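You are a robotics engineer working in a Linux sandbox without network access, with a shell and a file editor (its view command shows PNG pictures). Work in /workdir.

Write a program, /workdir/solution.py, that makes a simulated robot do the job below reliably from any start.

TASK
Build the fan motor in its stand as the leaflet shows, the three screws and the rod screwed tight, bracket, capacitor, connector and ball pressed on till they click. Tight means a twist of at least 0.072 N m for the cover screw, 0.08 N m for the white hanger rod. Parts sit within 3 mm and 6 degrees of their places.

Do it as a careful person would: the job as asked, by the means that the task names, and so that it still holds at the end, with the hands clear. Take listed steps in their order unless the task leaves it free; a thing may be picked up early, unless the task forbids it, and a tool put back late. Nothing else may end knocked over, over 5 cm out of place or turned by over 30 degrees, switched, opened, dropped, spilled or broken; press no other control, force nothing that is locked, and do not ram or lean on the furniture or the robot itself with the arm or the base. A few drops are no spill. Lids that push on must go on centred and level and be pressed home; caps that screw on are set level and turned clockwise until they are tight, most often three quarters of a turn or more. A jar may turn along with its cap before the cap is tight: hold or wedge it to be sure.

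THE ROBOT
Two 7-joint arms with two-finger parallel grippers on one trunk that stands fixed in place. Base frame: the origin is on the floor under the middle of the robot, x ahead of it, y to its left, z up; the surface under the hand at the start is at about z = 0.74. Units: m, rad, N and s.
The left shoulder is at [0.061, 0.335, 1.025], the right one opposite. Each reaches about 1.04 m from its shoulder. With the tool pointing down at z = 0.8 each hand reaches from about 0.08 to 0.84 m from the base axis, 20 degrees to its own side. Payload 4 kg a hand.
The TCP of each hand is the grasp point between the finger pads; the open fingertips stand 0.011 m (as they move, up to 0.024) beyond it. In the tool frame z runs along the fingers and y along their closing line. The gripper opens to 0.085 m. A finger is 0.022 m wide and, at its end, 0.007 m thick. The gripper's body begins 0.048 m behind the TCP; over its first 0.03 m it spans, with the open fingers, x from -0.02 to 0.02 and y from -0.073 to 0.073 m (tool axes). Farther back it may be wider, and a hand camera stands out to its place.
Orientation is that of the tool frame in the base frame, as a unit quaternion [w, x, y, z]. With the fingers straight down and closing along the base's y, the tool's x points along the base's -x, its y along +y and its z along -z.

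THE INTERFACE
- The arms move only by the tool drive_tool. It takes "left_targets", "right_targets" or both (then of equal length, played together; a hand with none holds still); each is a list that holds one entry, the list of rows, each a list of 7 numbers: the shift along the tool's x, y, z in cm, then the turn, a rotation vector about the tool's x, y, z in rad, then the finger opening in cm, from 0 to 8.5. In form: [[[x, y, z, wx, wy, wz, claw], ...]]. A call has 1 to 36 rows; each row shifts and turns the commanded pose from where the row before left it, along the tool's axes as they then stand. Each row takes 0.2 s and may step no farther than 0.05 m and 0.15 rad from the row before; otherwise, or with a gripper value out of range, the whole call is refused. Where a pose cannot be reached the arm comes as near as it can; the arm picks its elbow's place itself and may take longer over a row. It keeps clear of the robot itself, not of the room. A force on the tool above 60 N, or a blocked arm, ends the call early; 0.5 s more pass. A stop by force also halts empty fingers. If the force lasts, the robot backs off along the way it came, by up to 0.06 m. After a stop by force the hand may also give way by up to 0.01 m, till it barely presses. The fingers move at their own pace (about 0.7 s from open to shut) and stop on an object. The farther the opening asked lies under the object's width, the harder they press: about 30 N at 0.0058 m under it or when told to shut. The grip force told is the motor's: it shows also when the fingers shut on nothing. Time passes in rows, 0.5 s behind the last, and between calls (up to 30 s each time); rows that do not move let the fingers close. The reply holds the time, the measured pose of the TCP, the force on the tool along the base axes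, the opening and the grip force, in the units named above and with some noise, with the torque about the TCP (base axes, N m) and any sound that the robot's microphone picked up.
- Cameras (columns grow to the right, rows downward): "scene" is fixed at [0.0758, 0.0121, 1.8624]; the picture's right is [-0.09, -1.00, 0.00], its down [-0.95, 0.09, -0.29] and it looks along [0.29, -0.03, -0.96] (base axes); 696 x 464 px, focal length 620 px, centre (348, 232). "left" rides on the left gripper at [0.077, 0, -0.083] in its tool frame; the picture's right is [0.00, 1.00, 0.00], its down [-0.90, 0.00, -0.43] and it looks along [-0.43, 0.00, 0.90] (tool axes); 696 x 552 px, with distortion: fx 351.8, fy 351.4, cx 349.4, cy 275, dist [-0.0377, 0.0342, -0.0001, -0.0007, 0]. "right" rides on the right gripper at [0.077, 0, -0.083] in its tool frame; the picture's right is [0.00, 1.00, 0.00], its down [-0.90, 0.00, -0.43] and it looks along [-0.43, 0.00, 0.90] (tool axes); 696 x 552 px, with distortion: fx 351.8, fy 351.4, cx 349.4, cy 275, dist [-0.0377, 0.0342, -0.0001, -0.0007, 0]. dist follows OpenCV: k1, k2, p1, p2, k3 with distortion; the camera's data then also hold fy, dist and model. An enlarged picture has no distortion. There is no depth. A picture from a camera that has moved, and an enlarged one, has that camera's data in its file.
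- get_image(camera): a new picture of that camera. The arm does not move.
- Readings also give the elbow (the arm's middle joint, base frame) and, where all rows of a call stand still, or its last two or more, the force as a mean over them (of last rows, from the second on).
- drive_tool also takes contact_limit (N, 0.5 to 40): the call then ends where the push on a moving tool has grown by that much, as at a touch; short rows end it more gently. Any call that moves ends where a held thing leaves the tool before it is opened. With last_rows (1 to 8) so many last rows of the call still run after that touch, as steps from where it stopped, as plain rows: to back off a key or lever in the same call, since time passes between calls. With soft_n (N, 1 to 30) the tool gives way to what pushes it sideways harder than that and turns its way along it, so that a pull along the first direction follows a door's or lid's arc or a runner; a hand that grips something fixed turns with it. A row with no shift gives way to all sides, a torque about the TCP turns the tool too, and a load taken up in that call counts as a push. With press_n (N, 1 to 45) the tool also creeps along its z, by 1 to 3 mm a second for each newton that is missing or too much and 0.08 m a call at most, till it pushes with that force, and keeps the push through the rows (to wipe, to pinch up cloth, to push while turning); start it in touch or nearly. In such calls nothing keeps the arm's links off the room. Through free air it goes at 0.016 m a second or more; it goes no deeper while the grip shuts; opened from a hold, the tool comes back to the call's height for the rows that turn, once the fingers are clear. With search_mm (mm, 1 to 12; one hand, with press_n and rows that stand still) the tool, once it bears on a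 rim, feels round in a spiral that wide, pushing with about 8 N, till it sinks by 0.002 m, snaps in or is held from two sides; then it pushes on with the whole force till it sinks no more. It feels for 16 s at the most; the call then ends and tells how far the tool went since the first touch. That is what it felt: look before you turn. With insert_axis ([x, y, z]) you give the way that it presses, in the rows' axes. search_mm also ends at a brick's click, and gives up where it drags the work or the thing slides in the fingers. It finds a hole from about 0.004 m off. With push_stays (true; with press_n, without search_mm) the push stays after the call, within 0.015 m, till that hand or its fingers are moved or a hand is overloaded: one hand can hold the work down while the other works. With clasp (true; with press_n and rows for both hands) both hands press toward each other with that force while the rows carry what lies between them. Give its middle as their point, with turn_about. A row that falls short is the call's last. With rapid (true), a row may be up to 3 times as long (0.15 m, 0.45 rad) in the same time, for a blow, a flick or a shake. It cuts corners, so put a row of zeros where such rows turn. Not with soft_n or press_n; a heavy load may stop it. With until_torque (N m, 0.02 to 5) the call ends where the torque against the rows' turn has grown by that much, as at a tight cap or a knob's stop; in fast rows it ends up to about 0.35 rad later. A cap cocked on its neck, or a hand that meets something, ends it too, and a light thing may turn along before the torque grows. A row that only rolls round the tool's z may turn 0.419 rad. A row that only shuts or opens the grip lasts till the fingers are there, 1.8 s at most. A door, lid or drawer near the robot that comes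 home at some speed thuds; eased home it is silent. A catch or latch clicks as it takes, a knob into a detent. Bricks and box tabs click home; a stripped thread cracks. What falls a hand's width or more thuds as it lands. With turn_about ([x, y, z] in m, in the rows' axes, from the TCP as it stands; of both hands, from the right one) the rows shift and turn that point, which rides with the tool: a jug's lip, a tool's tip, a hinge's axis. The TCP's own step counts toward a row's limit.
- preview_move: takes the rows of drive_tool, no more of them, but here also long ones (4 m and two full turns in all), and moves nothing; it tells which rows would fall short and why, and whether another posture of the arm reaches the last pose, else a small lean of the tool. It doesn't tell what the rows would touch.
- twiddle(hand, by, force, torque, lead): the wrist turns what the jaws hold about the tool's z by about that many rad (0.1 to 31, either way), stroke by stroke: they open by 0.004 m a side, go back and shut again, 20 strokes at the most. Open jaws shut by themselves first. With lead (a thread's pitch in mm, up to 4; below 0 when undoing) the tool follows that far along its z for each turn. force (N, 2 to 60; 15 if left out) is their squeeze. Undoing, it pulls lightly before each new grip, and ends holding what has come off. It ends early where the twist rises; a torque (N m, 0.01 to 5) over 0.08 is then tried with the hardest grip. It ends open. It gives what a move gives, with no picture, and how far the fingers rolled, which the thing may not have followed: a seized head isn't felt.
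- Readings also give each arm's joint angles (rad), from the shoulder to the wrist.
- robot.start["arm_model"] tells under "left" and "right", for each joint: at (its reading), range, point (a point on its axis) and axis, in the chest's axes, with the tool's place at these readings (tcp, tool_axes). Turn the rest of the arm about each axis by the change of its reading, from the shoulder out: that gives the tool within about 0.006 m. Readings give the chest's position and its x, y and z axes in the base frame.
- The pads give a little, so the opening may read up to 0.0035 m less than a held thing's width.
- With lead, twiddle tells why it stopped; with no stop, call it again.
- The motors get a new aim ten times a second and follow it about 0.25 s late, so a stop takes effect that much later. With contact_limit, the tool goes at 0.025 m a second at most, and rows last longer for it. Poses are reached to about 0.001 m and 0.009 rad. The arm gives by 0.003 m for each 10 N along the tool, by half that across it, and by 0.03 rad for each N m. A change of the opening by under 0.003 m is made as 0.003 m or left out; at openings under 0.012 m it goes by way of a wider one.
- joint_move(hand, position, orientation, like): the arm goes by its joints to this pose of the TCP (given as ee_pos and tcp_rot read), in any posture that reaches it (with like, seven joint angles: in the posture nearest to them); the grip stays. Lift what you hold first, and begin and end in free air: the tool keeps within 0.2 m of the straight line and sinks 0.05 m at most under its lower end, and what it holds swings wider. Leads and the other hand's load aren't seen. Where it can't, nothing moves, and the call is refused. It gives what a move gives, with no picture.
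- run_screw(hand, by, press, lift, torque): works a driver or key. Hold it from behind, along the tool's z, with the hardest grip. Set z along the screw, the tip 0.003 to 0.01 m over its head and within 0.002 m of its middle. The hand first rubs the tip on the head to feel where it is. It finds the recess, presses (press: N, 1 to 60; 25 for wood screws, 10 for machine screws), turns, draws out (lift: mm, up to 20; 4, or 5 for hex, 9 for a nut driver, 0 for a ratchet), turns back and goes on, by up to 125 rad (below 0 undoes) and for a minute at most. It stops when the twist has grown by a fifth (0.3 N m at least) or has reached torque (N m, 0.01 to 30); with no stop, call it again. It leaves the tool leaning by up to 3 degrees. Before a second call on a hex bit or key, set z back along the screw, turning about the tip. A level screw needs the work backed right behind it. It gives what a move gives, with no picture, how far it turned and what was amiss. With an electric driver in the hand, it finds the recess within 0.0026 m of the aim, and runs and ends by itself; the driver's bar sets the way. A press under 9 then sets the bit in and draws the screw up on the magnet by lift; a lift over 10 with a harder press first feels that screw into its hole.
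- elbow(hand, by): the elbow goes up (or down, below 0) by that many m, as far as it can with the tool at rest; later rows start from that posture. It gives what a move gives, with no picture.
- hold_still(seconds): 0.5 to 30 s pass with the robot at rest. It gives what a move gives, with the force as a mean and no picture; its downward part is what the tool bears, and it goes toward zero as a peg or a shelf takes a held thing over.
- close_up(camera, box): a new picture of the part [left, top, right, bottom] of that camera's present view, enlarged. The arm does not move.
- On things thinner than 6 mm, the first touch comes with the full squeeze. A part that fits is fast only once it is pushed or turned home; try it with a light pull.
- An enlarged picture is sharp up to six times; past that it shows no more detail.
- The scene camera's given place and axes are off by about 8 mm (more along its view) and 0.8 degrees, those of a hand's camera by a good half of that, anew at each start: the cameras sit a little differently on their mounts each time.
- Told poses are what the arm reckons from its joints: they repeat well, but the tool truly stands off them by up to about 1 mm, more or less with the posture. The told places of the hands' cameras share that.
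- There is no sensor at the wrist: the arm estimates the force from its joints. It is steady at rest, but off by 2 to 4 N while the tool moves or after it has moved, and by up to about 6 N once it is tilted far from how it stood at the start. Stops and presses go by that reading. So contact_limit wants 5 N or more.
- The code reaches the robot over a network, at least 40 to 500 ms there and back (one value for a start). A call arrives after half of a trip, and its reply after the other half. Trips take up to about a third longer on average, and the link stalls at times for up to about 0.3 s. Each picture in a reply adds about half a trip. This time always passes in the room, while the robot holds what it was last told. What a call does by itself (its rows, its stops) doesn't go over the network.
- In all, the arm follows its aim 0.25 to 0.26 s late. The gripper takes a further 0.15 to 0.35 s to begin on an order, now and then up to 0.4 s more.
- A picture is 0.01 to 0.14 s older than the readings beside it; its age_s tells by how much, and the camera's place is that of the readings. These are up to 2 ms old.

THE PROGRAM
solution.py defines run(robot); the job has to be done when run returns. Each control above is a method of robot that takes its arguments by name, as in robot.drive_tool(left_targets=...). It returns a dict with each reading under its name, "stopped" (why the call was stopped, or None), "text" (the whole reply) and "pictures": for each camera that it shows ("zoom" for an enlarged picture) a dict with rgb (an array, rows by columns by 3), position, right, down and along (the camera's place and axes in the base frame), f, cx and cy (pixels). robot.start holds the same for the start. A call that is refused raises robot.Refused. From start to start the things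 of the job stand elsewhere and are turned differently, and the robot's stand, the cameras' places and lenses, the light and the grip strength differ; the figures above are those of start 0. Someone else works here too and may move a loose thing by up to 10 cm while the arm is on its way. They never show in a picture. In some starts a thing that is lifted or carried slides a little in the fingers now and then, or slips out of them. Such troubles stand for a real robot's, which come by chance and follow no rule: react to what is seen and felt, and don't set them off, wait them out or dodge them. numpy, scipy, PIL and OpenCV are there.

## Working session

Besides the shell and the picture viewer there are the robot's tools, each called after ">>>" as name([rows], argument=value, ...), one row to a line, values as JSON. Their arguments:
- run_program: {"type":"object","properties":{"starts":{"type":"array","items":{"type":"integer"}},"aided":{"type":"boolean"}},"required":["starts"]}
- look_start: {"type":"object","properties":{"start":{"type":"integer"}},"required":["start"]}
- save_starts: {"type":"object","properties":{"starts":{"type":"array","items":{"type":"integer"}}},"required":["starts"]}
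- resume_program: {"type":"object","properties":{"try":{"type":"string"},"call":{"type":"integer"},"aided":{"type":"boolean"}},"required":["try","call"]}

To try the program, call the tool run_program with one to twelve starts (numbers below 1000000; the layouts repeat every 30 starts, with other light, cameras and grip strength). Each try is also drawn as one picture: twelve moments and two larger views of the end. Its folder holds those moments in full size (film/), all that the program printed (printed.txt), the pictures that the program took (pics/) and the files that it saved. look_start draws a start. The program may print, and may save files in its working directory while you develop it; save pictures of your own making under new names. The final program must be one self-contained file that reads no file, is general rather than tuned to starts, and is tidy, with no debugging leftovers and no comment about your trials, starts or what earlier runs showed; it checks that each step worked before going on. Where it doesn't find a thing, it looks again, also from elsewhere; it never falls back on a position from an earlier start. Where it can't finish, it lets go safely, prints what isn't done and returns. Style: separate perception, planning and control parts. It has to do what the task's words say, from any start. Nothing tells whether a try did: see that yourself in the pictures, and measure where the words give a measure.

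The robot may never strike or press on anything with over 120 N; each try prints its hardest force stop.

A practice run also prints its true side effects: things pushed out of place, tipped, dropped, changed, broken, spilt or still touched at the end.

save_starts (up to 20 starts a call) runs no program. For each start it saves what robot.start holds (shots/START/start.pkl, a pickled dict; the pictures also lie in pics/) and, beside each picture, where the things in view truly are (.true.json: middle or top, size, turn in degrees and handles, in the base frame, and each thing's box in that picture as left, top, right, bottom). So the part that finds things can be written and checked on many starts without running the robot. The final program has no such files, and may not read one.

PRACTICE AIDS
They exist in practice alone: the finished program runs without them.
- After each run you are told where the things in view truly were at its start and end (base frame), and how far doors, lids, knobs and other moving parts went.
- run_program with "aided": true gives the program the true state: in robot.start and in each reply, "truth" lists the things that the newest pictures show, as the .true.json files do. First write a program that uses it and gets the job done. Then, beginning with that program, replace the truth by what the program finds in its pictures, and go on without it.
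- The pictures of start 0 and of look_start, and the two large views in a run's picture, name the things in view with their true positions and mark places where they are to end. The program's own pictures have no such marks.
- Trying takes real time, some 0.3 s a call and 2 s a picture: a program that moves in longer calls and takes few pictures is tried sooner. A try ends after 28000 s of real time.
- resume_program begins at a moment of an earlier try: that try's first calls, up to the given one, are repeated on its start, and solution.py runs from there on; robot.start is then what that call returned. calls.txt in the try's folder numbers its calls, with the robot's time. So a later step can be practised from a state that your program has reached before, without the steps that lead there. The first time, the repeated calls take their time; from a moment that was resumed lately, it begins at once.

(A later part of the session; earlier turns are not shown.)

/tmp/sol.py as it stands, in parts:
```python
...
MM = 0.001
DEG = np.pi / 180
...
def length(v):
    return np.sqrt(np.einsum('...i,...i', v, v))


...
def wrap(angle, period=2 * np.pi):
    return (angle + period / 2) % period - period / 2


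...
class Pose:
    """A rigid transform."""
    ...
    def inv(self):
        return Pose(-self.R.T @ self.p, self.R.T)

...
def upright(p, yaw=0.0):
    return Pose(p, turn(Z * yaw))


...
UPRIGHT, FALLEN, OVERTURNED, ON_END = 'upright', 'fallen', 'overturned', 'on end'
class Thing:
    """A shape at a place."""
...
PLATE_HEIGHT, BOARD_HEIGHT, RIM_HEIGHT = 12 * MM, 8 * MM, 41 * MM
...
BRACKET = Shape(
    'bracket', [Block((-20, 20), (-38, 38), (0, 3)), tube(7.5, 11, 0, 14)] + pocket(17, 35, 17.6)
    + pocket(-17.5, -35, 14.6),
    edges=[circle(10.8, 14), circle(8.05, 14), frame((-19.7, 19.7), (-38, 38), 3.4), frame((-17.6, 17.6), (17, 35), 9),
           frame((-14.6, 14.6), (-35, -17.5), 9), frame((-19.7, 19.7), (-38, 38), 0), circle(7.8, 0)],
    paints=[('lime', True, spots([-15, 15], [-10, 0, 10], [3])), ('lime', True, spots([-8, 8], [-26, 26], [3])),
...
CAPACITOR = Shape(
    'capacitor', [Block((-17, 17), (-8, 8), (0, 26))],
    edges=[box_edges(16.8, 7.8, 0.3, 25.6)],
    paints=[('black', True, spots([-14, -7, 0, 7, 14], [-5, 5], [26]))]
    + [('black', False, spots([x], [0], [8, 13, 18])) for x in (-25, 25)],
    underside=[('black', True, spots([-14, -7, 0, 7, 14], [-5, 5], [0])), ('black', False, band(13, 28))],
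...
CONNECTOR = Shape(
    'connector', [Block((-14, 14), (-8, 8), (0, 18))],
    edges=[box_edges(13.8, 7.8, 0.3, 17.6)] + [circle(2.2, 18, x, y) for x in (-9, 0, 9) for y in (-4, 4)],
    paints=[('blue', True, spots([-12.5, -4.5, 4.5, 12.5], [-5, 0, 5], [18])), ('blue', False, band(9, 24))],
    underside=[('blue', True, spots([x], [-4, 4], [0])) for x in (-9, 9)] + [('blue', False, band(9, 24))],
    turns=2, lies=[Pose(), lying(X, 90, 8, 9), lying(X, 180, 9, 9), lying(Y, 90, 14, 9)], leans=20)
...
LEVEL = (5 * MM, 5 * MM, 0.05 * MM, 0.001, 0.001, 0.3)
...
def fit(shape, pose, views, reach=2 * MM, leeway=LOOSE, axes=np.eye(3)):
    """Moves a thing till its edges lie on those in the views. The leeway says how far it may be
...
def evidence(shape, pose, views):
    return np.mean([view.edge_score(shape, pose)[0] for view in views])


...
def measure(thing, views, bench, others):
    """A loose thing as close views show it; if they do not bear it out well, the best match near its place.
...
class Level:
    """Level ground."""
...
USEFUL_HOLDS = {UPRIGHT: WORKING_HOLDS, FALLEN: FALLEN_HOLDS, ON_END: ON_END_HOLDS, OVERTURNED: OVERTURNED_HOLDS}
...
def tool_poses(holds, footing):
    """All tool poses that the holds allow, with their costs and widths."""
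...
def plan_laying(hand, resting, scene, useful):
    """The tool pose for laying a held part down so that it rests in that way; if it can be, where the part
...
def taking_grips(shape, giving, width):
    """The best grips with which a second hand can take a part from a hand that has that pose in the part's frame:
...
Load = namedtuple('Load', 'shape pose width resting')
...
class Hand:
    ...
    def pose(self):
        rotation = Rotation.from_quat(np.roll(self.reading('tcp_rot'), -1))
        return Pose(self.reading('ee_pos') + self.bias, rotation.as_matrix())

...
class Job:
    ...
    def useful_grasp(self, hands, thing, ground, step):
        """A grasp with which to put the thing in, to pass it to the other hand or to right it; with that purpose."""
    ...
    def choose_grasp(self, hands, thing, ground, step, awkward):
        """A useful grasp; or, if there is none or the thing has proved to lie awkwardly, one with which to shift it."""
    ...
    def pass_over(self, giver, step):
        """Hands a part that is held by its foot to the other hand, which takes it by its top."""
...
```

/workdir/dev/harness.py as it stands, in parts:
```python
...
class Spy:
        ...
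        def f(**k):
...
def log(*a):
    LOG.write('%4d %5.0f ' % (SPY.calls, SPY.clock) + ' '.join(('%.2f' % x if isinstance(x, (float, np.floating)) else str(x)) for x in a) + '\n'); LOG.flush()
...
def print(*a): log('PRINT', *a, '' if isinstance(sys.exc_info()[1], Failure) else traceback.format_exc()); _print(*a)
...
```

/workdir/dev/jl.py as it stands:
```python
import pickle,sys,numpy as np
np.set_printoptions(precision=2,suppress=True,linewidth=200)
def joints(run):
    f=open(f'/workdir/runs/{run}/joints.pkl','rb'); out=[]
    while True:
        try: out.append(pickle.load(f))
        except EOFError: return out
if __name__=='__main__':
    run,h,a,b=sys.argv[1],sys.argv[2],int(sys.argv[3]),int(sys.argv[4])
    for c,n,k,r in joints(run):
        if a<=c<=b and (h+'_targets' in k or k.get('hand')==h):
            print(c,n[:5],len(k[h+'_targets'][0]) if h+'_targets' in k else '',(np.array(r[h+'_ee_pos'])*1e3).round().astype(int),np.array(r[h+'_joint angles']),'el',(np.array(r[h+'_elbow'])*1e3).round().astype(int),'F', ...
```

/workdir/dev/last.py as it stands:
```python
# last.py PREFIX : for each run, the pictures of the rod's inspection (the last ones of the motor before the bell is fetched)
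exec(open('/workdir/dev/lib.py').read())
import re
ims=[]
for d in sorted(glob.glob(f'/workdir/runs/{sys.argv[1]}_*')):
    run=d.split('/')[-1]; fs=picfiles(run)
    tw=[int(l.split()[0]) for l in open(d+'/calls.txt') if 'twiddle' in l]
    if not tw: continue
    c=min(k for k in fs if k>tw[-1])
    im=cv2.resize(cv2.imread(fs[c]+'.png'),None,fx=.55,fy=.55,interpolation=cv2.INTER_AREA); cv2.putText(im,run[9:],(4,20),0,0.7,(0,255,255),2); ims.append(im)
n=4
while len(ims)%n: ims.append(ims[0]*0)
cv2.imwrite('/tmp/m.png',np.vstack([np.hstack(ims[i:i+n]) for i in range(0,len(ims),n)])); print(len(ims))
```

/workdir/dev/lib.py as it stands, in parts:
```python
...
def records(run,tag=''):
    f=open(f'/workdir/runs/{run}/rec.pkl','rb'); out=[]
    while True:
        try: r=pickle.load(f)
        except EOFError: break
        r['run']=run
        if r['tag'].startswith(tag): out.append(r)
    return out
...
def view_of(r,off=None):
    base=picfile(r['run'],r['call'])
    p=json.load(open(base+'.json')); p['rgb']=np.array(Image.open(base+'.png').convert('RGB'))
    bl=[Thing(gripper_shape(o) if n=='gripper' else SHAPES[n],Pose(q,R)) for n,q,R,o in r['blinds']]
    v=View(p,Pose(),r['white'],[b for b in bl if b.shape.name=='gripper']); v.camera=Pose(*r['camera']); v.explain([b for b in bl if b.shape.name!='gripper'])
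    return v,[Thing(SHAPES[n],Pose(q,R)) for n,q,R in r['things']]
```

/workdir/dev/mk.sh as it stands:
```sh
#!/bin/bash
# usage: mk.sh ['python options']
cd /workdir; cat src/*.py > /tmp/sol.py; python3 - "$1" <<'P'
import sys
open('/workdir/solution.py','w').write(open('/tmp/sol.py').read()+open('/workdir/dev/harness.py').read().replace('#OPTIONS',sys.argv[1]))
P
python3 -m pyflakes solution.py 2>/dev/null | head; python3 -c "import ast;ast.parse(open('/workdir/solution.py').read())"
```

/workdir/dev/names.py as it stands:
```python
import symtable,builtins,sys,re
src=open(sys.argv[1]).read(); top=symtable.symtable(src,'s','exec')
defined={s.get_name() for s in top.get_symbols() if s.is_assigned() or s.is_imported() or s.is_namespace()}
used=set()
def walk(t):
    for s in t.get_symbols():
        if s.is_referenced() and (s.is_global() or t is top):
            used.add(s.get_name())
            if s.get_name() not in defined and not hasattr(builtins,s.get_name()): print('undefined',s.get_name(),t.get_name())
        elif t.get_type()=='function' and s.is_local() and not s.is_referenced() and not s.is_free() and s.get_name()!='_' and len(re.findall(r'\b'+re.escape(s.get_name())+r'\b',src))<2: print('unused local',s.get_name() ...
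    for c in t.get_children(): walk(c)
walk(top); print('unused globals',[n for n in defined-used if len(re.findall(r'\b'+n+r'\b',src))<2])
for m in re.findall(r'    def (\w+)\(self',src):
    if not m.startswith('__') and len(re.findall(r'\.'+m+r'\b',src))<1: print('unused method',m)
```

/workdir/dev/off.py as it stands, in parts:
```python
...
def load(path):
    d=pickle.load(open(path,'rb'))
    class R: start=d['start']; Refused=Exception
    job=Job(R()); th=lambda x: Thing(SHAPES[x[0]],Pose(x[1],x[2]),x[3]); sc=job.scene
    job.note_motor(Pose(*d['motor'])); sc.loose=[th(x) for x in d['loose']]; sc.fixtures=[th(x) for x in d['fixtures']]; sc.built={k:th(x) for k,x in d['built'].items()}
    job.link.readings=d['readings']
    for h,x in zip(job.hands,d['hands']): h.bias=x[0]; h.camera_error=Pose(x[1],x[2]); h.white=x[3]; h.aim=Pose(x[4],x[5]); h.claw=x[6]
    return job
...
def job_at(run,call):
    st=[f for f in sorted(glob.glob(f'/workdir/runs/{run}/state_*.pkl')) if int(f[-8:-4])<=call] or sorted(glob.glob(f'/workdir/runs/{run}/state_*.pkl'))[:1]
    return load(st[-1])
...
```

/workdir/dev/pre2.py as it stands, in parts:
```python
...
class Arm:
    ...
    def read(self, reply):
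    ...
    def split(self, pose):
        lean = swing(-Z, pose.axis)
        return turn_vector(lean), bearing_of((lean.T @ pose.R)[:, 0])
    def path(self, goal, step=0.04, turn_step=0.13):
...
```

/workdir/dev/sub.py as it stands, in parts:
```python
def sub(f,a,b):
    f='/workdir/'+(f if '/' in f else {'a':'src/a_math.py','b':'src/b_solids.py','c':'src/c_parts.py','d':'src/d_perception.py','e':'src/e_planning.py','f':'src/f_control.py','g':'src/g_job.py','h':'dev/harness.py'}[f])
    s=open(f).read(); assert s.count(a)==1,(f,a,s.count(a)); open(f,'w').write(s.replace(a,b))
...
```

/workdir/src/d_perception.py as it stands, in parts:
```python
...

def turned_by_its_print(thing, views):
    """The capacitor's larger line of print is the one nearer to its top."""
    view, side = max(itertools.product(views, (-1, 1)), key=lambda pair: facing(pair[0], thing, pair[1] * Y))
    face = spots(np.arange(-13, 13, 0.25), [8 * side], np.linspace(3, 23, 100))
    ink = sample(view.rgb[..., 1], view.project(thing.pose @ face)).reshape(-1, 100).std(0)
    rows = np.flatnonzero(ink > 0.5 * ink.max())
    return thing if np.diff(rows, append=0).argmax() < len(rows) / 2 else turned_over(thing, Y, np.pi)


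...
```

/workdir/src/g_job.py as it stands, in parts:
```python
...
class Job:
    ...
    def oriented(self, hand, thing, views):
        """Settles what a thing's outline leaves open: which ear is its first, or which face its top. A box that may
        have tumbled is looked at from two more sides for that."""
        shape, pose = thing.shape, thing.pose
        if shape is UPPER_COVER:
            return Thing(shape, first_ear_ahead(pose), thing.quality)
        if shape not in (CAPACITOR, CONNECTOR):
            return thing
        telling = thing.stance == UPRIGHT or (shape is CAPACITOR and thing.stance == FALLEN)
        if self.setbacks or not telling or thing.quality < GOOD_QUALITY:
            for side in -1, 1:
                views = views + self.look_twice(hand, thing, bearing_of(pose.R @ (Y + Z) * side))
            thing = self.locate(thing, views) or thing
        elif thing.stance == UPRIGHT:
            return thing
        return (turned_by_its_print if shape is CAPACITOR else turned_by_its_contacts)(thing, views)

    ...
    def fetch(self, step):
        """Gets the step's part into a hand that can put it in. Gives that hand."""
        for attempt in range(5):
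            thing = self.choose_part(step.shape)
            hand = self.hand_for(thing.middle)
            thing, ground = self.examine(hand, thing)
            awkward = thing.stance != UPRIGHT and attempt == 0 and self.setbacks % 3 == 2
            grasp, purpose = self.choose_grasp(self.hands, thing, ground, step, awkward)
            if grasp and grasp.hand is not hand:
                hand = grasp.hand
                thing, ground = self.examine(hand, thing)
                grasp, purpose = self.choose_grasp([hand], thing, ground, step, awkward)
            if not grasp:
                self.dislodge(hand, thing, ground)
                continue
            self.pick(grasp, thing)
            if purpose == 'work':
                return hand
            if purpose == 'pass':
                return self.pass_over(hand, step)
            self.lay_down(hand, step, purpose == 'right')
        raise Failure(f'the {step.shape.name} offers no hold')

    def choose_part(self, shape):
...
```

View /tmp/a.png

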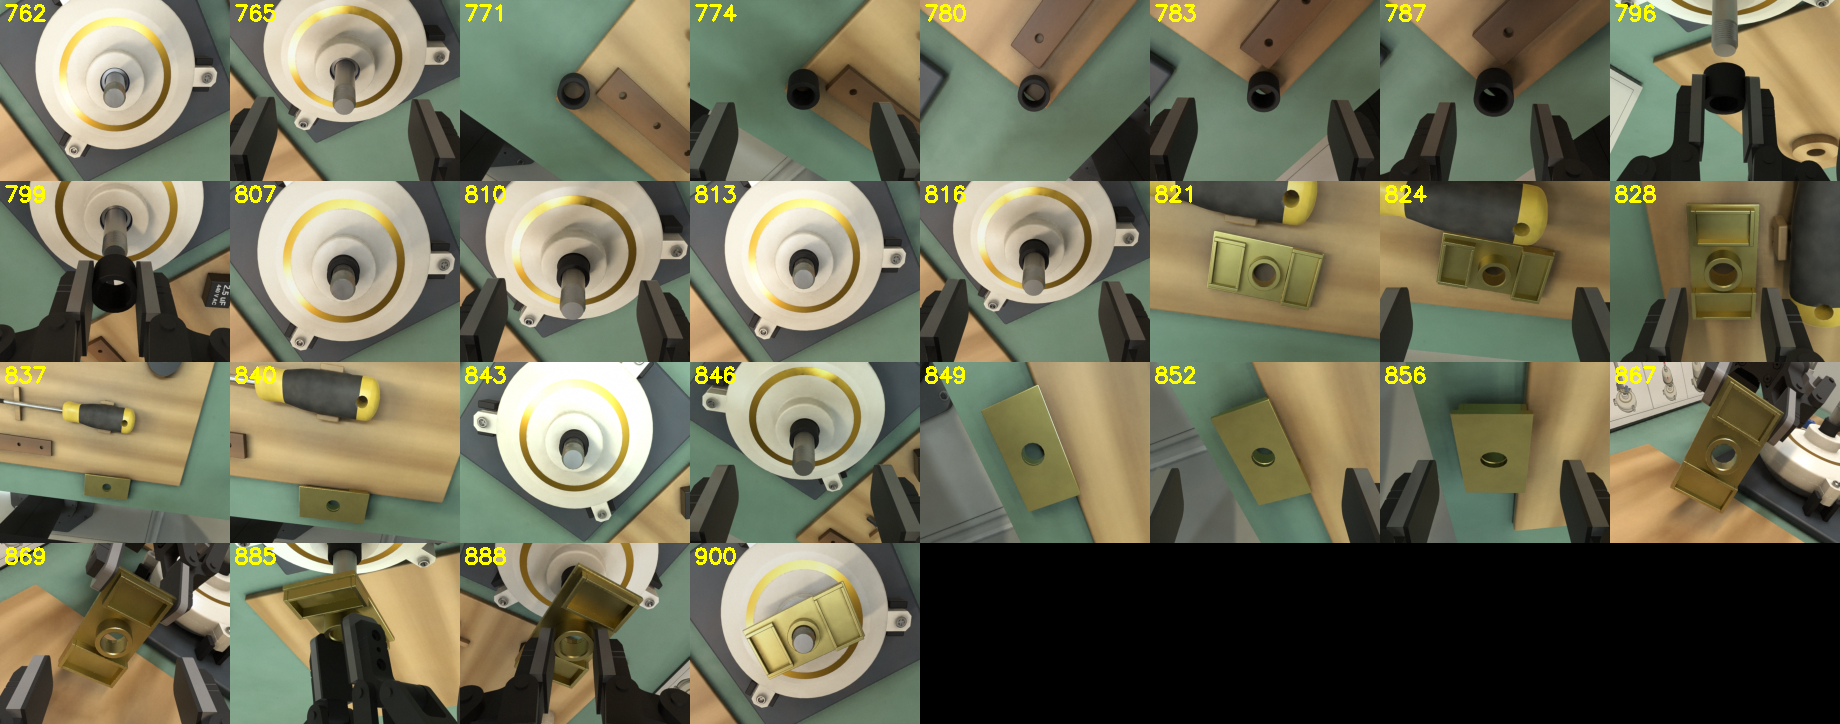

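View /tmp/b.png

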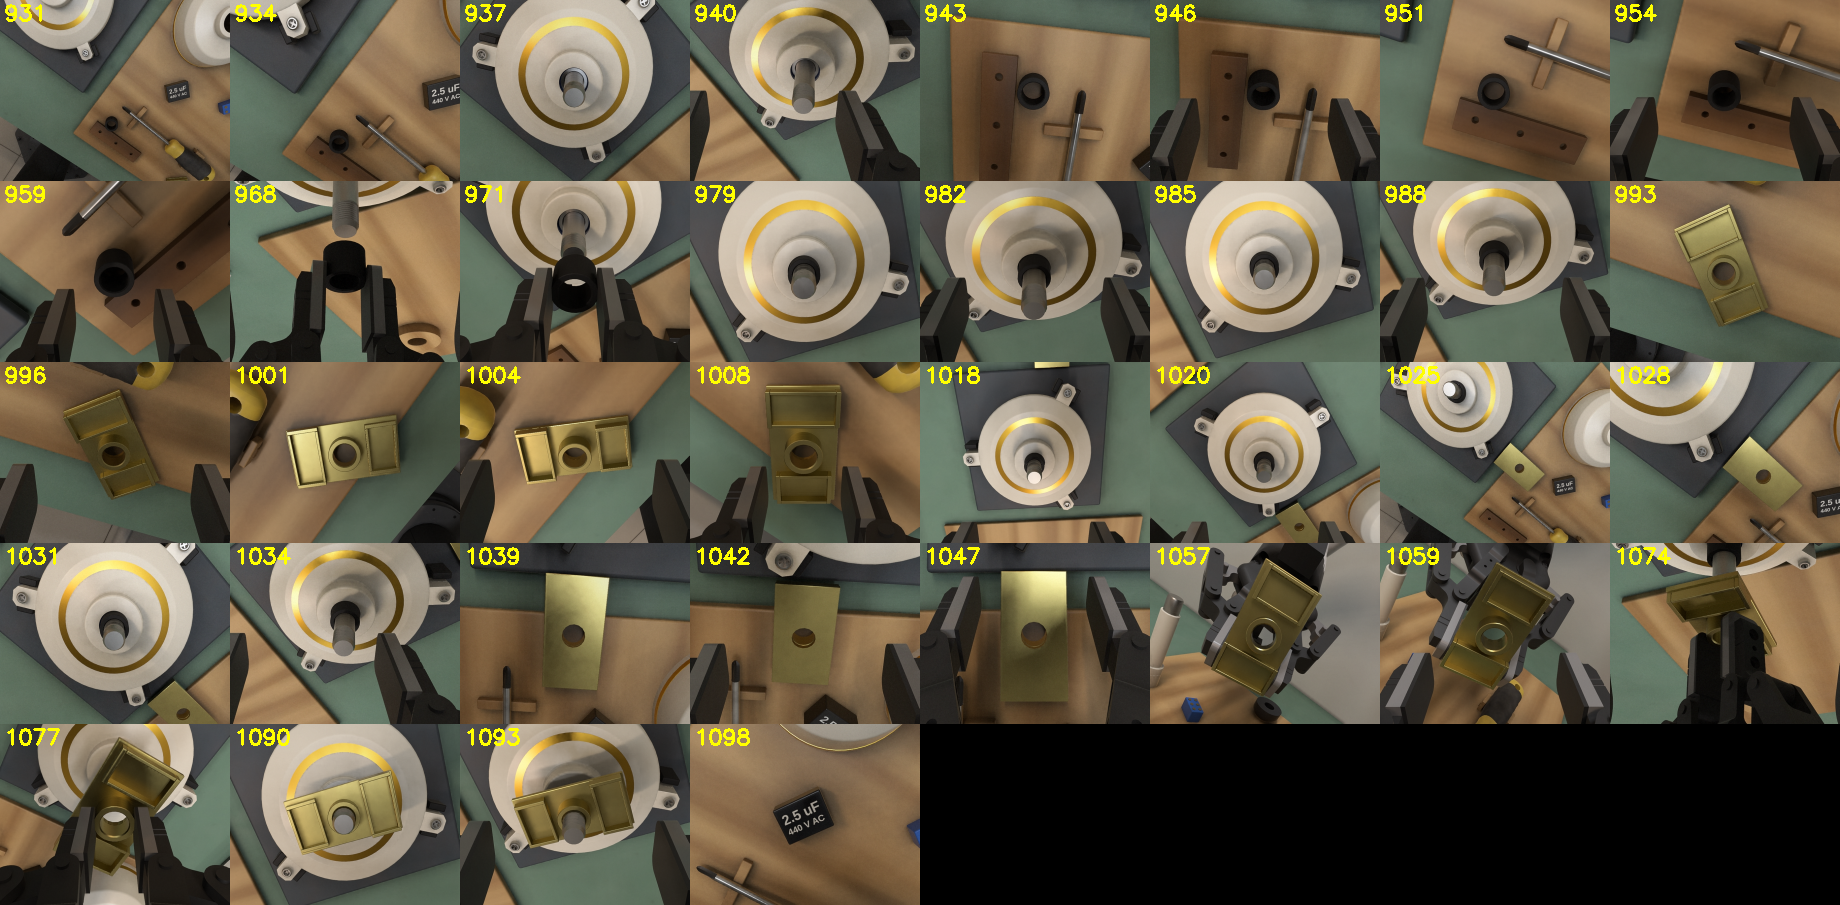

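```bash
cd /workdir && python3 - <<'P'
import sys; sys.path.insert(0,'dev')
from sub import *
sub('d','''def turned_by_its_print(thing, views):''','''def turned_by_its_pockets(thing, views):
    """The bracket's ends differ only in the width of their pockets."""
    twin = fit(BRACKET, thing.pose @ upright((0, 0, 0), np.pi), views, MM, LEVEL)
    reversed_ends = evidence(BRACKET, twin, views) > evidence(BRACKET, thing.pose, views)
    return Thing(BRACKET, twin, thing.quality) if reversed_ends else thing


def turned_by_its_print(thing, views):''')
sub('g','''        """Settles what a thing's outline leaves open: which ear is its first, or which face its top. A box that may
        have tumbled is looked at from two more sides for that."""''','''        """Settles what a thing's outline leaves open: which ear is its first, which end is which, or which face
        is its top. A box that may have tumbled is looked at from two more sides for that."""''')
sub('g','''        if shape not in (CAPACITOR, CONNECTOR):
            return thing
''','''        if shape is BRACKET and thing.stance == UPRIGHT:
            return turned_by_its_pockets(thing, views)
        if shape not in (CAPACITOR, CONNECTOR):
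            return thing
''')
sub('g','''        """Gets the step's part into a hand that can put it in. Gives that hand."""''','''        """Gets the step's part into a hand that can put it in. Gives that hand. The bracket's underside does not
        tell its ends apart, so once turned over it is laid down and examined anew."""''')
sub('g','''            if purpose == 'work':
                return hand
            if purpose == 'pass':
                return self.pass_over(hand, step)
''','''            if purpose == 'pass':
                hand = self.pass_over(hand, step)
            if purpose == 'work' or (purpose == 'pass' and step.shape is not BRACKET):
                return hand
''')
P
cat > dev/x_ends.py <<'P'
exec(open('/workdir/dev/off.py').read())
part=int(sys.argv[1]); t0=time.time()
runs=sorted((f.split('/')[-2] for f in glob.glob('/workdir/runs/0[34]*/rec.pkl')),reverse=True)[part::2]
for run in runs:
    if time.time()-t0>50: break
    try: R=[r for r in records(run,'examine') if r['things'][0][0]=='bracket']
    except Exception as e: continue
    for a,b in zip(R[::2],R[1::2]):
        try: (va,ta),(vb,_)=view_of(a),view_of(b)
        except Exception as e: continue
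        t=ta[0]; V=[va,vb]
        if t.stance!=UPRIGHT: continue
        flip=Thing(BRACKET,t.pose@upright((0,0,0),np.pi))
        twin=fit(BRACKET,flip.pose,V,MM,LEVEL)
        job=job_at(run,a['at'])
        m=measure(flip,V,job.scene.bench,[]); o=m and turned_by_its_pockets(m,V)
        print(run,'right %.2f twin %.2f'%(evidence(BRACKET,t.pose,V),evidence(BRACKET,twin,V)),'kept',turned_by_its_pockets(t,V) is t,'from reversed guess: dyaw %.1f dp %.1f'%(wrap(o.pose.yaw-t.pose.yaw)/DEG,length(o.pose.p-t.pose.p)*1e3) if o else 'NONE',flush=True)
P
(timeout 80 python3 dev/x_ends.py 0 > /tmp/e0 2>&1 & timeout 80 python3 dev/x_ends.py 1 > /tmp/e1 2>&1; wait); cat /tmp/e0 /tmp/e1; grep -n -A32 "^def plan_laying" src/e_planning.py; for r in runs/044_start*; do echo $r $(grep -m1 ===== $r/log.txt); done
```

```text
044_start51 right 0.79 twin 0.71 kept True from reversed guess: dyaw -0.0 dp 0.0
044_start220 right 0.81 twin 0.66 kept True from reversed guess: dyaw 0.0 dp 0.0
044_start217 right 0.71 twin 0.64 kept True from reversed guess: dyaw 0.0 dp 0.0
044_start217 right 0.80 twin 0.70 kept True from reversed guess: dyaw -0.0 dp 0.0
044_start213 right 0.76 twin 0.67 kept True from reversed guess: dyaw 0.0 dp 0.0
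044_start208 right 0.78 twin 0.69 kept True from reversed guess: dyaw 0.0 dp 0.0
044_start203 right 0.74 twin 0.67 kept True from reversed guess: dyaw 0.0 dp 0.0
044_start203 right 0.76 twin 0.65 kept True from reversed guess: dyaw 0.0 dp 0.0
041_start172 right 0.76 twin 0.68 kept True from reversed guess: dyaw 0.0 dp 0.0
041_start169 right 0.76 twin 0.68 kept True from reversed guess: dyaw 0.0 dp 0.0
041_start169 right 0.82 twin 0.72 kept True from reversed guess: dyaw 0.0 dp 0.0
041_start164 right 0.75 twin 0.68 kept True from reversed guess: dyaw 0.0 dp 0.0
044_start98 right 0.74 twin 0.67 kept True from reversed guess: dyaw -0.0 dp 0.0
044_start42 right 0.75 twin 0.68 kept True from reversed guess: dyaw -0.0 dp 0.0
044_start218 right 0.76 twin 0.68 kept True from reversed guess: dyaw 0.0 dp 0.0
044_start218 right 0.81 twin 0.67 kept True from reversed guess: dyaw 0.0 dp 0.0
044_start215 right 0.69 twin 0.64 kept True from reversed guess: dyaw -0.0 dp 0.0
044_start205 right 0.75 twin 0.67 kept True from reversed guess: dyaw 0.0 dp 0.0
041_start171 right 0.77 twin 0.69 kept True from reversed guess: dyaw 0.0 dp 0.0
041_start167 right 0.70 twin 0.64 kept True from reversed guess: dyaw 0.0 dp 0.0
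041_start160 right 0.83 twin 0.69 kept True from reversed guess: dyaw -0.0 dp 0.0
041_start157 right 0.76 twin 0.68 kept True from reversed guess: dyaw 0.0 dp 0.0
041_start157 right 0.85 twin 0.74 kept True from reversed guess: dyaw 0.0 dp 0.0
041_start157 right 0.79 twin 0.69 kept True from reversed guess: dyaw 0.0 dp 0.0
041_start157 right 0.77 twin 0.69 kept True from reversed guess: dyaw -0.0 dp 0.0
494:def plan_laying(hand, resting, scene, useful):
495-    """The tool pose for laying a held part down so that it rests in that way; if it can be, where the part
496-    will be of use as it then lies."""
497-    shape, carried, width, _ = hand.load
498-    options = []
499-    for side in -1, 1:
500-        places = [place for place in scene.free_spots(shape, side, hand.pose.p)
501-                  if hand.oversees(place) and hand.arm.spans(pointing_down(place + Z * 0.08, 0))]
502-        for (rank, place), yaw in itertools.product(enumerate(places[:100:5]), np.arange(8) * np.pi / 4):
503-            tool = upright(place, yaw) @ resting @ carried.inv()
504-            wrist_out = max(-tool.axis @ heading(hand.arm.azimuth(place)), 0)
505-            options.append((0.2 * rank + 2 * length(place - hand.pose.p) + hand.arm.strain(tool) + wrist_out, tool))
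506-
507-    def judge(tool):
508-        outline = np.vstack([gripper(tool, width + 8 * MM).skin, tool @ carried @ shape.skin])
509-        gap = room(np.vstack([outline, outline + Z * 0.03]), scene.things, 0.015)
510-        if gap < 4 * MM or not hand.arm.reaches(tool, tool.shifted(Z * 0.05)):
511-            return None
512-        return crowding(gap, 0.015) + 4 * (not useful(Thing(shape, tool @ carried))), tool
513-
514-    tool = cheapest(options, judge)[1]
515-    if tool is None:
516-        raise Failure(f'there is no room to lay down the {shape.name}')
517-    return tool
518-
519-
520-def taking_grips(shape, giving, width):
521-    """The best grips with which a second hand can take a part from a hand that has that pose in the part's frame:
522-    cost, tool pose in that frame, and width. It had best close across the fingers of the first, and not face it."""
523-    fingers = gripper(giving, width + 8 * MM)
524-    footing = upright((0, 0, 0), 0 if shape.turns else bearing_of(giving.R[:, 1]))
525-    grips = [(cost + 3 * abs(grip.R[:, 1] @ giving.R[:, 1]) + 3 * max(-grip.axis @ giving.axis, 0), grip, width)
526-             for cost, grip, width in tool_poses(WORKING_HOLDS[shape], footing)
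runs/044_start203 65 144 ===== lower bearing cpu 72 09:13
runs/044_start205 65 153 ===== lower bearing cpu 72 09:13
runs/044_start208 65 144 ===== lower bearing cpu 62 09:12
runs/044_start211 72 162 ===== lower bearing cpu 70 09:13
runs/044_start213 66 153 ===== lower bearing cpu 66 09:13
runs/044_start215 66 162 ===== lower bearing cpu 71 09:13
runs/044_start217 64 154 ===== lower bearing cpu 73 09:13
runs/044_start218 67 147 ===== lower bearing cpu 60 09:12
runs/044_start220 69 159 ===== lower bearing cpu 67 09:12
runs/044_start42 67 162 ===== lower bearing cpu 67 09:13
runs/044_start51 66 137 ===== lower bearing cpu 64 09:12
runs/044_start98 67 140 ===== lower bearing cpu 63 09:12
```

```bash
cd /workdir && cat src/*.py > dev/final_047.py && python3 dev/names.py dev/final_047.py && awk 'length>120' dev/final_047.py | wc -l
cat > dev/x_lay.py <<'P'
exec(open('/workdir/dev/off.py').read())
t0=time.time()
for run in sorted(f.split('/')[-2] for f in glob.glob('/workdir/runs/044*/rec.pkl')):
    if time.time()-t0>200: break
    c=[int(l.split()[0]) for l in open(f'/workdir/runs/{run}/log.txt') if '===== bracket' in l]
    if not c: continue
    job=job_at(run,c[0]); step=[s for s in job.steps if s.shape is BRACKET][0]
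    job.scene.loose=[t for t in job.scene.loose if t.shape is not BRACKET]
    out=[]; boards=Level(job.scene.bench+BOARD_HEIGHT)
    cost,giving,w=min(tool_poses(USEFUL_HOLDS[OVERTURNED][BRACKET],BRACKET.lies[1].inv()),key=lambda o:o[0])
    for hand in job.hands:
        cost,grip,width=next(iter(taking_grips(BRACKET,giving,w)))
        hand.load=Load(BRACKET,grip.inv(),width,Pose())
        try:
            tool=plan_laying(hand,Pose(),job.scene,lambda t: job.useful_grasp(job.hands,t,boards,step))
            p=tool@hand.load.pose; hand.load=None
            g=job.choose_grasp(job.hands,Thing(BRACKET,p@upright((0,0,0),np.pi)),boards,step,False)
            out.append('%s laid %s reversed->%s'%(hand.name,(p.p*1e3).round(),g[0] and g[1]))
        except Failure as f: out.append('FAIL %s'%f)
        hand.load=None
    print(run,*out,flush=True)
P
(timeout 280 python3 dev/x_lay.py > /tmp/lay 2>&1 &)
dev/mk.sh "
def _test(job):
    steps = {s.name: s for s in job.steps}
    for n in 'lower bearing', 'stator': job.scene.built[n] = Thing(steps[n].shape, seat_of(steps[n], job.scene))
    real, once = job.choose_grasp, []
    def choose(*a):
        g, purpose = real(*a)
        return g, ('pass' if purpose == 'work' and not once else purpose)
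    def passed(hand, step):
        once.append(1); log('REVERSING belief')
        hand.load = Load(BRACKET, hand.load.pose @ upright((0, 0, 0), np.pi), hand.load.width, Pose())
        return hand
    job.choose_grasp, job.pass_over = choose, passed
    try:
        hand = job.fetch(steps['bracket']); hand.picture(hand.carried.middle, 0.06)
        log('HOLDS', deg(hand.carried.pose), truth_of(hand.carried))
    except Failure as f: log('FAILED', f)
    raise KeyboardInterrupt
DEV['test'] = _test; DEV['run'] = '044'
"
```

```text
unused globals ['run']
0
```

>>> resume_program(try="044_start203", call=65, aided=true)

```text
start 203: the program ran to its end; ended at 211 s after 36 calls; force stops 0; side effects: cf bracket is still touched; picture: runs/047_start203/film.png
truly, at the start (base frame, m): ball bearing middle [0.338, 0.113, 0.753], turned -90.0 degrees; rotor ring middle [0.403, 0.333, 0.755], turned -90.0 degrees; wound stator middle [0.634, 0.332, 0.792], turned -10.0 degrees; brass spacer middle [0.438, 0.424, 0.75], turned 64.0 degrees; ball bearing middle [0.338, 0.183, 0.753], turned -90.0 degrees; upper motor cover middle [0.517, 0.168, 0.766], turned -90.0 degrees; black collar middle [0.346, -0.367, 0.757], turned -30.0 degrees; white bell cover middle [0.563, -0.228, 0.783], turned -90.0 degrees; cover screw middle [0.388, -0.18, 0.751], turned 157.0 degrees; cover screw middle [0.355, -0.167, 0.751], turned 120.0 degrees; clip bracket middle [0.463, -0.218, 0.755], turned -90.0 degrees; black box capacitor middle [0.463, -0.298, 0.761], turned -90.0 degrees; blue connector middle [0.596, -0.384, 0.757], turned -21.0 degrees; white hanger rod middle [0.578, -0.333, 0.807], turned -90.0 degrees; black hanger ball middle [0.514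, -0.439, 0.759], turned -17.0 degrees; hanger parts board middle [0.463, -0.333, 0.752], turned -90.0 degrees
truly, at the end (base frame, m): ball bearing middle [0.338, 0.113, 0.753], turned -90.0 degrees; rotor ring middle [0.403, 0.333, 0.755], turned -90.0 degrees; wound stator middle [0.634, 0.332, 0.792], turned -10.0 degrees; brass spacer middle [0.438, 0.424, 0.75], turned 64.0 degrees; ball bearing middle [0.338, 0.183, 0.753], turned -90.0 degrees; upper motor cover middle [0.517, 0.168, 0.766], turned -90.0 degrees; black collar middle [0.346, -0.367, 0.757], turned -30.0 degrees; white bell cover middle [0.563, -0.228, 0.783], turned -90.0 degrees; cover screw middle [0.388, -0.179, 0.751], turned 100.0 degrees; cover screw middle [0.355, -0.167, 0.751], turned 119.0 degrees; cover screw middle [0.338, -0.268, 0.758], turned -90.0 degrees; clip bracket middle [0.478, -0.362, 0.786], turned -45.0 degrees; black box capacitor middle [0.463, -0.298, 0.761], turned -90.0 degrees; blue connector middle [0.596, -0.384, 0.757], turned -21.0 degrees; white hanger rod middle [0.578, -0.333, 0.807], turned -90.0 degrees; black hanger ball middle [0.514, -0.439, 0.759], turned -17.0 degrees
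```

```bash
cd /workdir && cp dev/final_046.py solution.py; cut -c1-200 runs/047_start203/log.txt; cat /tmp/lay
```

```text
  65   144 resumed (np.float64(0.1009999999999942), '/workdir/runs/044_start203/state_0065.pkl')
  73   156 recognised 0 of 0 
  73   156 examined right bracket q 0.70 (463.1 -218.2 755.7) tilt 0.0 yaw 0.0 moved (-0.6 -0.2 -0.0) truth d(0.1 -0.2 0.7) t0 y-90.0
  73   156 grasp work right in footing (0.0 0.0 30.9) lean 0 tilt 0 roll -105 open 35.60
  77   169 hover (-0.3 0.1 -0.0) edge 0.85
  78   172   sank right left 0.10 at (463.3 -217.4 779.7) F [-2.1 -0.6  1.7]
  80   176 picked opening 20.80 in hand (0.9 0.0 31.2) grip 42.90
  80   176 REVERSING belief
  85   184   sank right left 11.90 at (477.4 -362.6 779.8) F [-0.9 -0.3  1.6]
  87   187 laid down (478.0 -363.2 755.6) tilt 0.1 yaw -135.2
  93   194 recognised 0 of 0 
  93   194 examined right bracket q 0.74 (477.6 -362.7 755.7) tilt 0.0 yaw 45.4 moved (-0.4 0.5 0.1) truth d(-0.4 -0.7 0.7) t0 y-45.0
  93   194 grasp work right in footing (0.0 0.0 30.9) lean 0 tilt 0 roll -40 open 35.60
  97   205 hover (0.0 -0.3 -0.0) edge 0.81
  98   208   sank right left -0.10 at (477.2 -362.3 779.5) F [-2.2 -0.8  1.5]
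 100   211 picked opening 20.80 in hand (0.5 0.0 31.1) grip 42.70
 101   211 HOLDS tilt 0.1 yaw 45.4 truth d(-0.3 -0.8 0.1) t0 y-45.0
 101   211 end cpu 13
044_start203 left laid [358. 367. 749.] reversed->work right laid [478. 142. 749.] reversed->work
044_start205 left laid [358. 517. 749.] reversed->work right laid [358. 277. 749.] reversed->work
044_start208 left laid [444. 292. 748.] reversed->work right laid [ 519. -303.  748.] reversed->work
044_start213 left laid [457. 418. 748.] reversed->work right laid [487. 193. 748.] reversed->work
044_start215 left laid [408. 466. 748.] reversed->work right laid [423. 241. 748.] reversed->work
044_start217 left laid [357. 568. 749.] reversed->work right laid [ 492. -147.  749.] reversed->work
044_start218 left laid [324. 467. 749.] reversed->work right laid [414. 242. 749.] reversed->work
044_start220 left laid [594. 291. 748.] reversed->work right laid [ 609. -199.  748.] reversed->work
044_start42 left laid [409. 416. 749.] reversed->work right laid [484. 191. 749.] reversed->work
044_start51 left laid [458. 417. 748.] reversed->work right laid [488. 192. 748.] reversed->work
044_start98 left laid [443. 242. 748.] reversed->work right laid [ 473. -353.  748.] reversed->work
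```

```bash
cd /workdir && dev/mk.sh "
def _test(job):
    steps = {s.name: s for s in job.steps}; step = steps['bracket']; lie = BRACKET.lies[1]
    for n in 'lower bearing', 'stator': job.scene.built[n] = Thing(steps[n].shape, seat_of(steps[n], job.scene))
    try:
        giver = job.fetch(step)
        real = tool_poses
        G['tool_poses'] = lambda holds, footing: real(USEFUL_HOLDS[OVERTURNED][BRACKET], lie.inv()) if holds is WORKING_HOLDS[BRACKET] else real(holds, footing)
        job.setting = lambda *a: (0, True)
        taker = job.pass_over(giver, step)
        G['tool_poses'] = real; del job.setting
        taker.load = taker.load._replace(resting=lie)
        job.lay_down(taker, step)
        t = job.scene.loose.pop(); job.scene.loose.append(Thing(BRACKET, t.pose @ upright((0, 0, 0), np.pi)))
        log('UPSIDE DOWN, belief reversed')
        hand = job.fetch(step); hand.picture(hand.carried.middle, 0.06)
        log('HOLDS', deg(hand.carried.pose), truth_of(hand.carried))
    except Failure as f: log('FAILED', f)
    raise KeyboardInterrupt
DEV['test'] = _test; DEV['run'] = '044'
"
```

```text
(no output)
```

>>> resume_program(try="044_start203", call=65, aided=true)

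```text
start 203: the program ran to its end; ended at 336 s after 90 calls; force stops 0; side effects: cf bracket is still touched; picture: runs/048_start203/film.png
truly, at the start (base frame, m): ball bearing middle [0.338, 0.113, 0.753], turned -90.0 degrees; rotor ring middle [0.403, 0.333, 0.755], turned -90.0 degrees; wound stator middle [0.634, 0.332, 0.792], turned -10.0 degrees; brass spacer middle [0.438, 0.424, 0.75], turned 64.0 degrees; ball bearing middle [0.338, 0.183, 0.753], turned -90.0 degrees; upper motor cover middle [0.517, 0.168, 0.766], turned -90.0 degrees; black collar middle [0.346, -0.367, 0.757], turned -30.0 degrees; white bell cover middle [0.563, -0.228, 0.783], turned -90.0 degrees; cover screw middle [0.388, -0.18, 0.751], turned 157.0 degrees; cover screw middle [0.355, -0.167, 0.751], turned 120.0 degrees; clip bracket middle [0.463, -0.218, 0.755], turned -90.0 degrees; black box capacitor middle [0.463, -0.298, 0.761], turned -90.0 degrees; blue connector middle [0.596, -0.384, 0.757], turned -21.0 degrees; white hanger rod middle [0.578, -0.333, 0.807], turned -90.0 degrees; black hanger ball middle [0.514, -0.439, 0.759], turned -17.0 degrees; hanger parts board middle [0.463, -0.333, 0.752], turned -90.0 degrees
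truly, at the end (base frame, m): ball bearing middle [0.338, 0.113, 0.753], turned -90.0 degrees; rotor ring middle [0.403, 0.333, 0.755], turned -90.0 degrees; wound stator middle [0.634, 0.332, 0.792], turned -10.0 degrees; brass spacer middle [0.438, 0.424, 0.75], turned 64.0 degrees; ball bearing middle [0.338, 0.183, 0.753], turned -90.0 degrees; upper motor cover middle [0.517, 0.168, 0.766], turned -90.0 degrees; black collar middle [0.346, -0.367, 0.757], turned -30.0 degrees; white bell cover middle [0.563, -0.228, 0.783], turned -90.0 degrees; cover screw middle [0.388, -0.179, 0.751], turned 100.0 degrees; cover screw middle [0.355, -0.167, 0.751], turned 119.0 degrees; clip bracket middle [0.477, -0.362, 0.786], turned -179.0 degrees; black box capacitor middle [0.463, -0.298, 0.761], turned -90.0 degrees; blue connector middle [0.596, -0.384, 0.757], turned -21.0 degrees; white hanger rod middle [0.578, -0.333, 0.807], turned -90.0 degrees; black hanger ball middle [0.514, -0.439, 0.759], turned -17.0 degrees; hanger parts board middle [0.463, -0.333, 0.752], turned -90.0 degrees
```

```bash
cd /workdir && cp dev/final_047.py solution.py; cut -c1-200 runs/048_start203/log.txt; python3 dev/last.py 046
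```

```text
  65   144 resumed (np.float64(0.10099999999999643), '/workdir/runs/044_start203/state_0065.pkl')
  73   156 recognised 0 of 0 
  73   156 examined right bracket q 0.73 (463.1 -218.2 755.7) tilt 0.0 yaw 0.0 moved (-0.6 -0.2 -0.0) truth d(0.1 -0.2 0.7) t0 y-90.0
  73   156 grasp work right in footing (-0.0 0.0 30.9) lean 0 tilt 0 roll -105 open 35.60
  77   169 hover (-0.4 0.1 -0.0) edge 0.85
  78   172   sank right left -0.30 at (463.2 -218.0 779.3) F [-1.9 -0.6  1.6]
  80   176 picked opening 20.80 in hand (0.2 -0.0 30.8) grip 42.40
  88   192   spotted (-0.5 2.8 -1.7) [-0.3 -0.1 -0.3] [0.77, 0.85] truth d(-0.5 1.7 -0.5) t70 y-90.0
  96   207 passed; in hand (22.9 -0.0 34.9) opening 40.00
 101   222   sank left left 20.90 at (523.2 346.8 783.6) F [-0.9 -2.8  4.4]
 103   225 laid down (523.3 306.8 764.6) tilt 179.7 yaw 24.0
 103   225 UPSIDE DOWN, belief reversed
 109   234 recognised 0 of 0 
 109   234 examined left bracket q 0.81 (521.2 305.9 758.3) tilt 166.3 yaw -169.1 moved (-2.1 -1.0 -6.3) truth d(0.2 -0.1 0.3) t167 y-89.0
 109   234 grasp pass left in footing (0.0 -37.2 28.0) lean 30 tilt 16 roll 80 open 53.40
 112   249 !! elbow ['elbow']
 114   250 hover (0.2 -0.2 0.0) edge 0.49
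 115   253   sank left left -0.20 at (521.0 337.1 787.3) F [-0.8  0.5  3. ]
 117   257 picked opening 40.00 in hand (-25.3 0.0 30.8) grip 42.40
 125   278   spotted (-0.3 0.0 0.8) [ 1.   0.  -1.5] [0.73, 0.64] truth d(0.8 -0.0 1.6) t76 y-92.0
 134   296 passed; in hand (-0.4 0.0 30.0) opening 21.20
 139   309   sank right left 14.70 at (477.6 -363.8 781.4) F [-1.  -0.7  2.3]
 141   313 laid down (477.3 -363.6 758.4) tilt 0.3 yaw -90.0
 147   319 recognised 0 of 0 
 147   319 examined right bracket q 0.73 (476.5 -363.0 755.7) tilt 0.0 yaw -89.1 moved (-0.8 0.6 -2.7) truth d(0.5 -0.0 0.7) t0 y-179.0
 147   319 grasp work right in footing (0.0 -3.5 30.6) lean 10 tilt 10 roll 6 open 35.60
 151   329 hover (0.0 -0.3 -0.0) edge 0.72
 152   332   sank right left -0.60 at (473.2 -363.2 778.7) F [-0.8 -2.5  1. ]
 154   335 picked opening 20.80 in hand (-1.9 0.0 30.3) grip 42.70
 155   335 HOLDS tilt 0.2 yaw -89.1 truth d(-0.8 -0.9 0.3) t0 y-179.0
 155   335 end cpu 26
12
```

View /tmp/m.png

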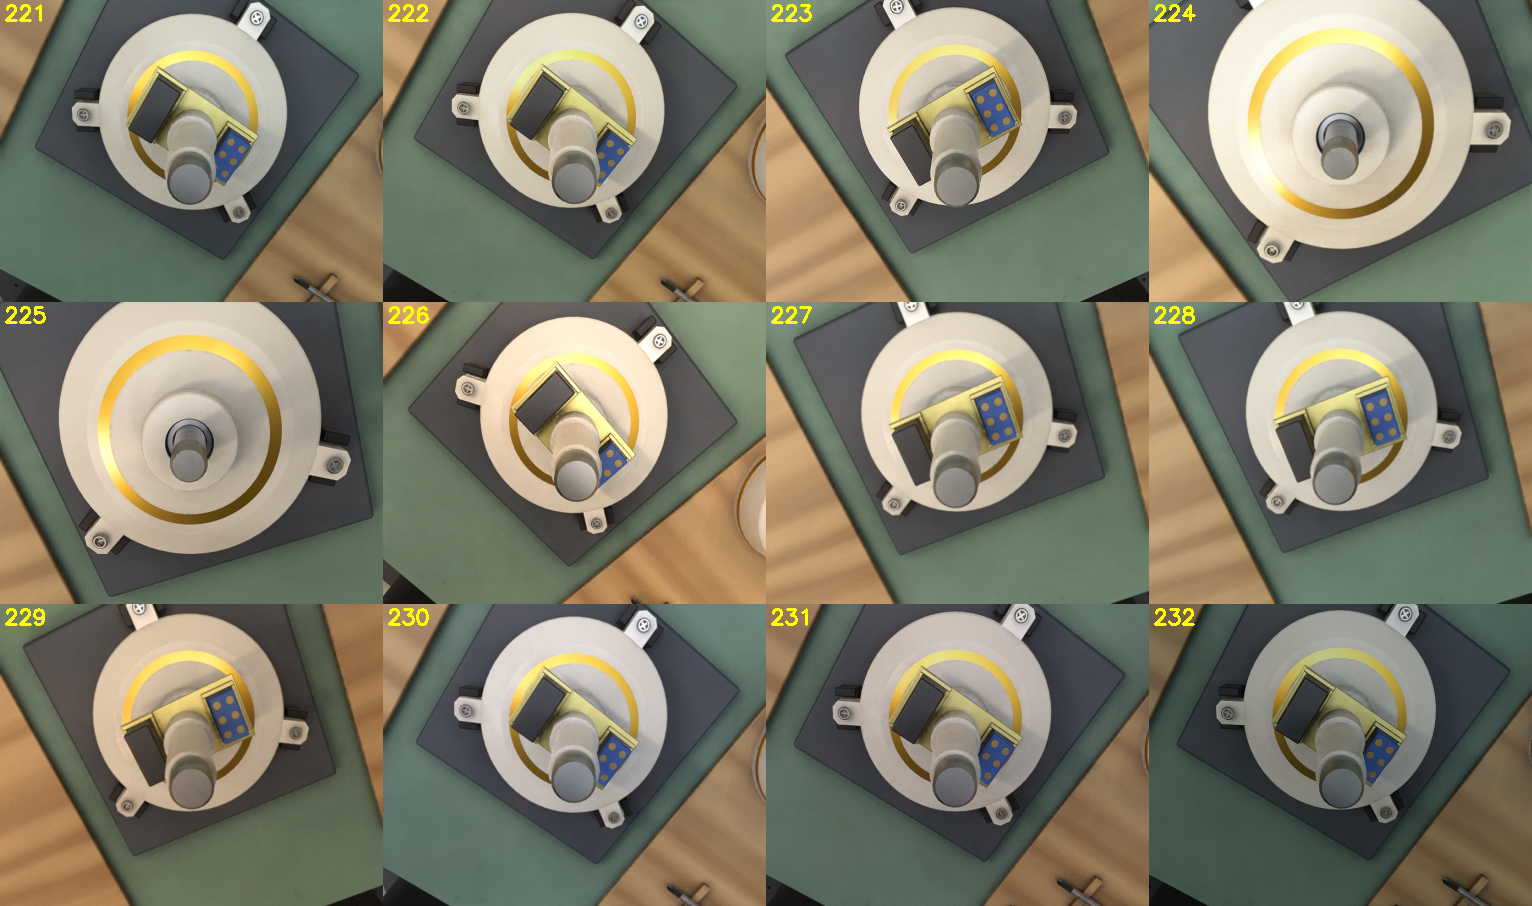

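```bash
cd /workdir && cmp solution.py dev/final_047.py && diff dev/final_046.py solution.py; python3 -c "import solution; print(solution.run)"; grep -c -E "harness|DEV|pickle|truth" solution.py; for s in $(seq 221 232); do echo $s $(grep -c -E "held thing left|has slipped" runs/046_start$s/printed.txt) $(grep -c "giving up" runs/046_start$s/printed.txt); done
```

```text
985a986,992
> def turned_by_its_pockets(thing, views):
>     """The bracket's ends differ only in the width of their pockets."""
>     twin = fit(BRACKET, thing.pose @ upright((0, 0, 0), np.pi), views, MM, LEVEL)
>     reversed_ends = evidence(BRACKET, twin, views) > evidence(BRACKET, thing.pose, views)
>     return Thing(BRACKET, twin, thing.quality) if reversed_ends else thing
> 
> 
2228,2229c2235,2236
<         """Settles what a thing's outline leaves open: which ear is its first, or which face its top. A box that may
<         have tumbled is looked at from two more sides for that."""
---
>         """Settles what a thing's outline leaves open: which ear is its first, which end is which, or which face
>         is its top. A box that may have tumbled is looked at from two more sides for that."""
2232a2240,2241
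>         if shape is BRACKET and thing.stance == UPRIGHT:
>             return turned_by_its_pockets(thing, views)
2247c2256,2257
<         """Gets the step's part into a hand that can put it in. Gives that hand."""
---
>         """Gets the step's part into a hand that can put it in. Gives that hand. The bracket's underside does not
>         tell its ends apart, so once turned over it is laid down and examined anew."""
2262,2263d2271
<             if purpose == 'work':
<                 return hand
2265c2273,2275
<                 return self.pass_over(hand, step)
---
>                 hand = self.pass_over(hand, step)
>             if purpose == 'work' or (purpose == 'pass' and step.shape is not BRACKET):
>                 return hand
<function run at 0x7facfc8218a0>
0
221 0 0
222 1 0
223 1 0
224 2 1
225 10 1
226 1 0
227 1 0
228 0 0
229 0 0
230 2 0
231 8 0
232 2 0
```

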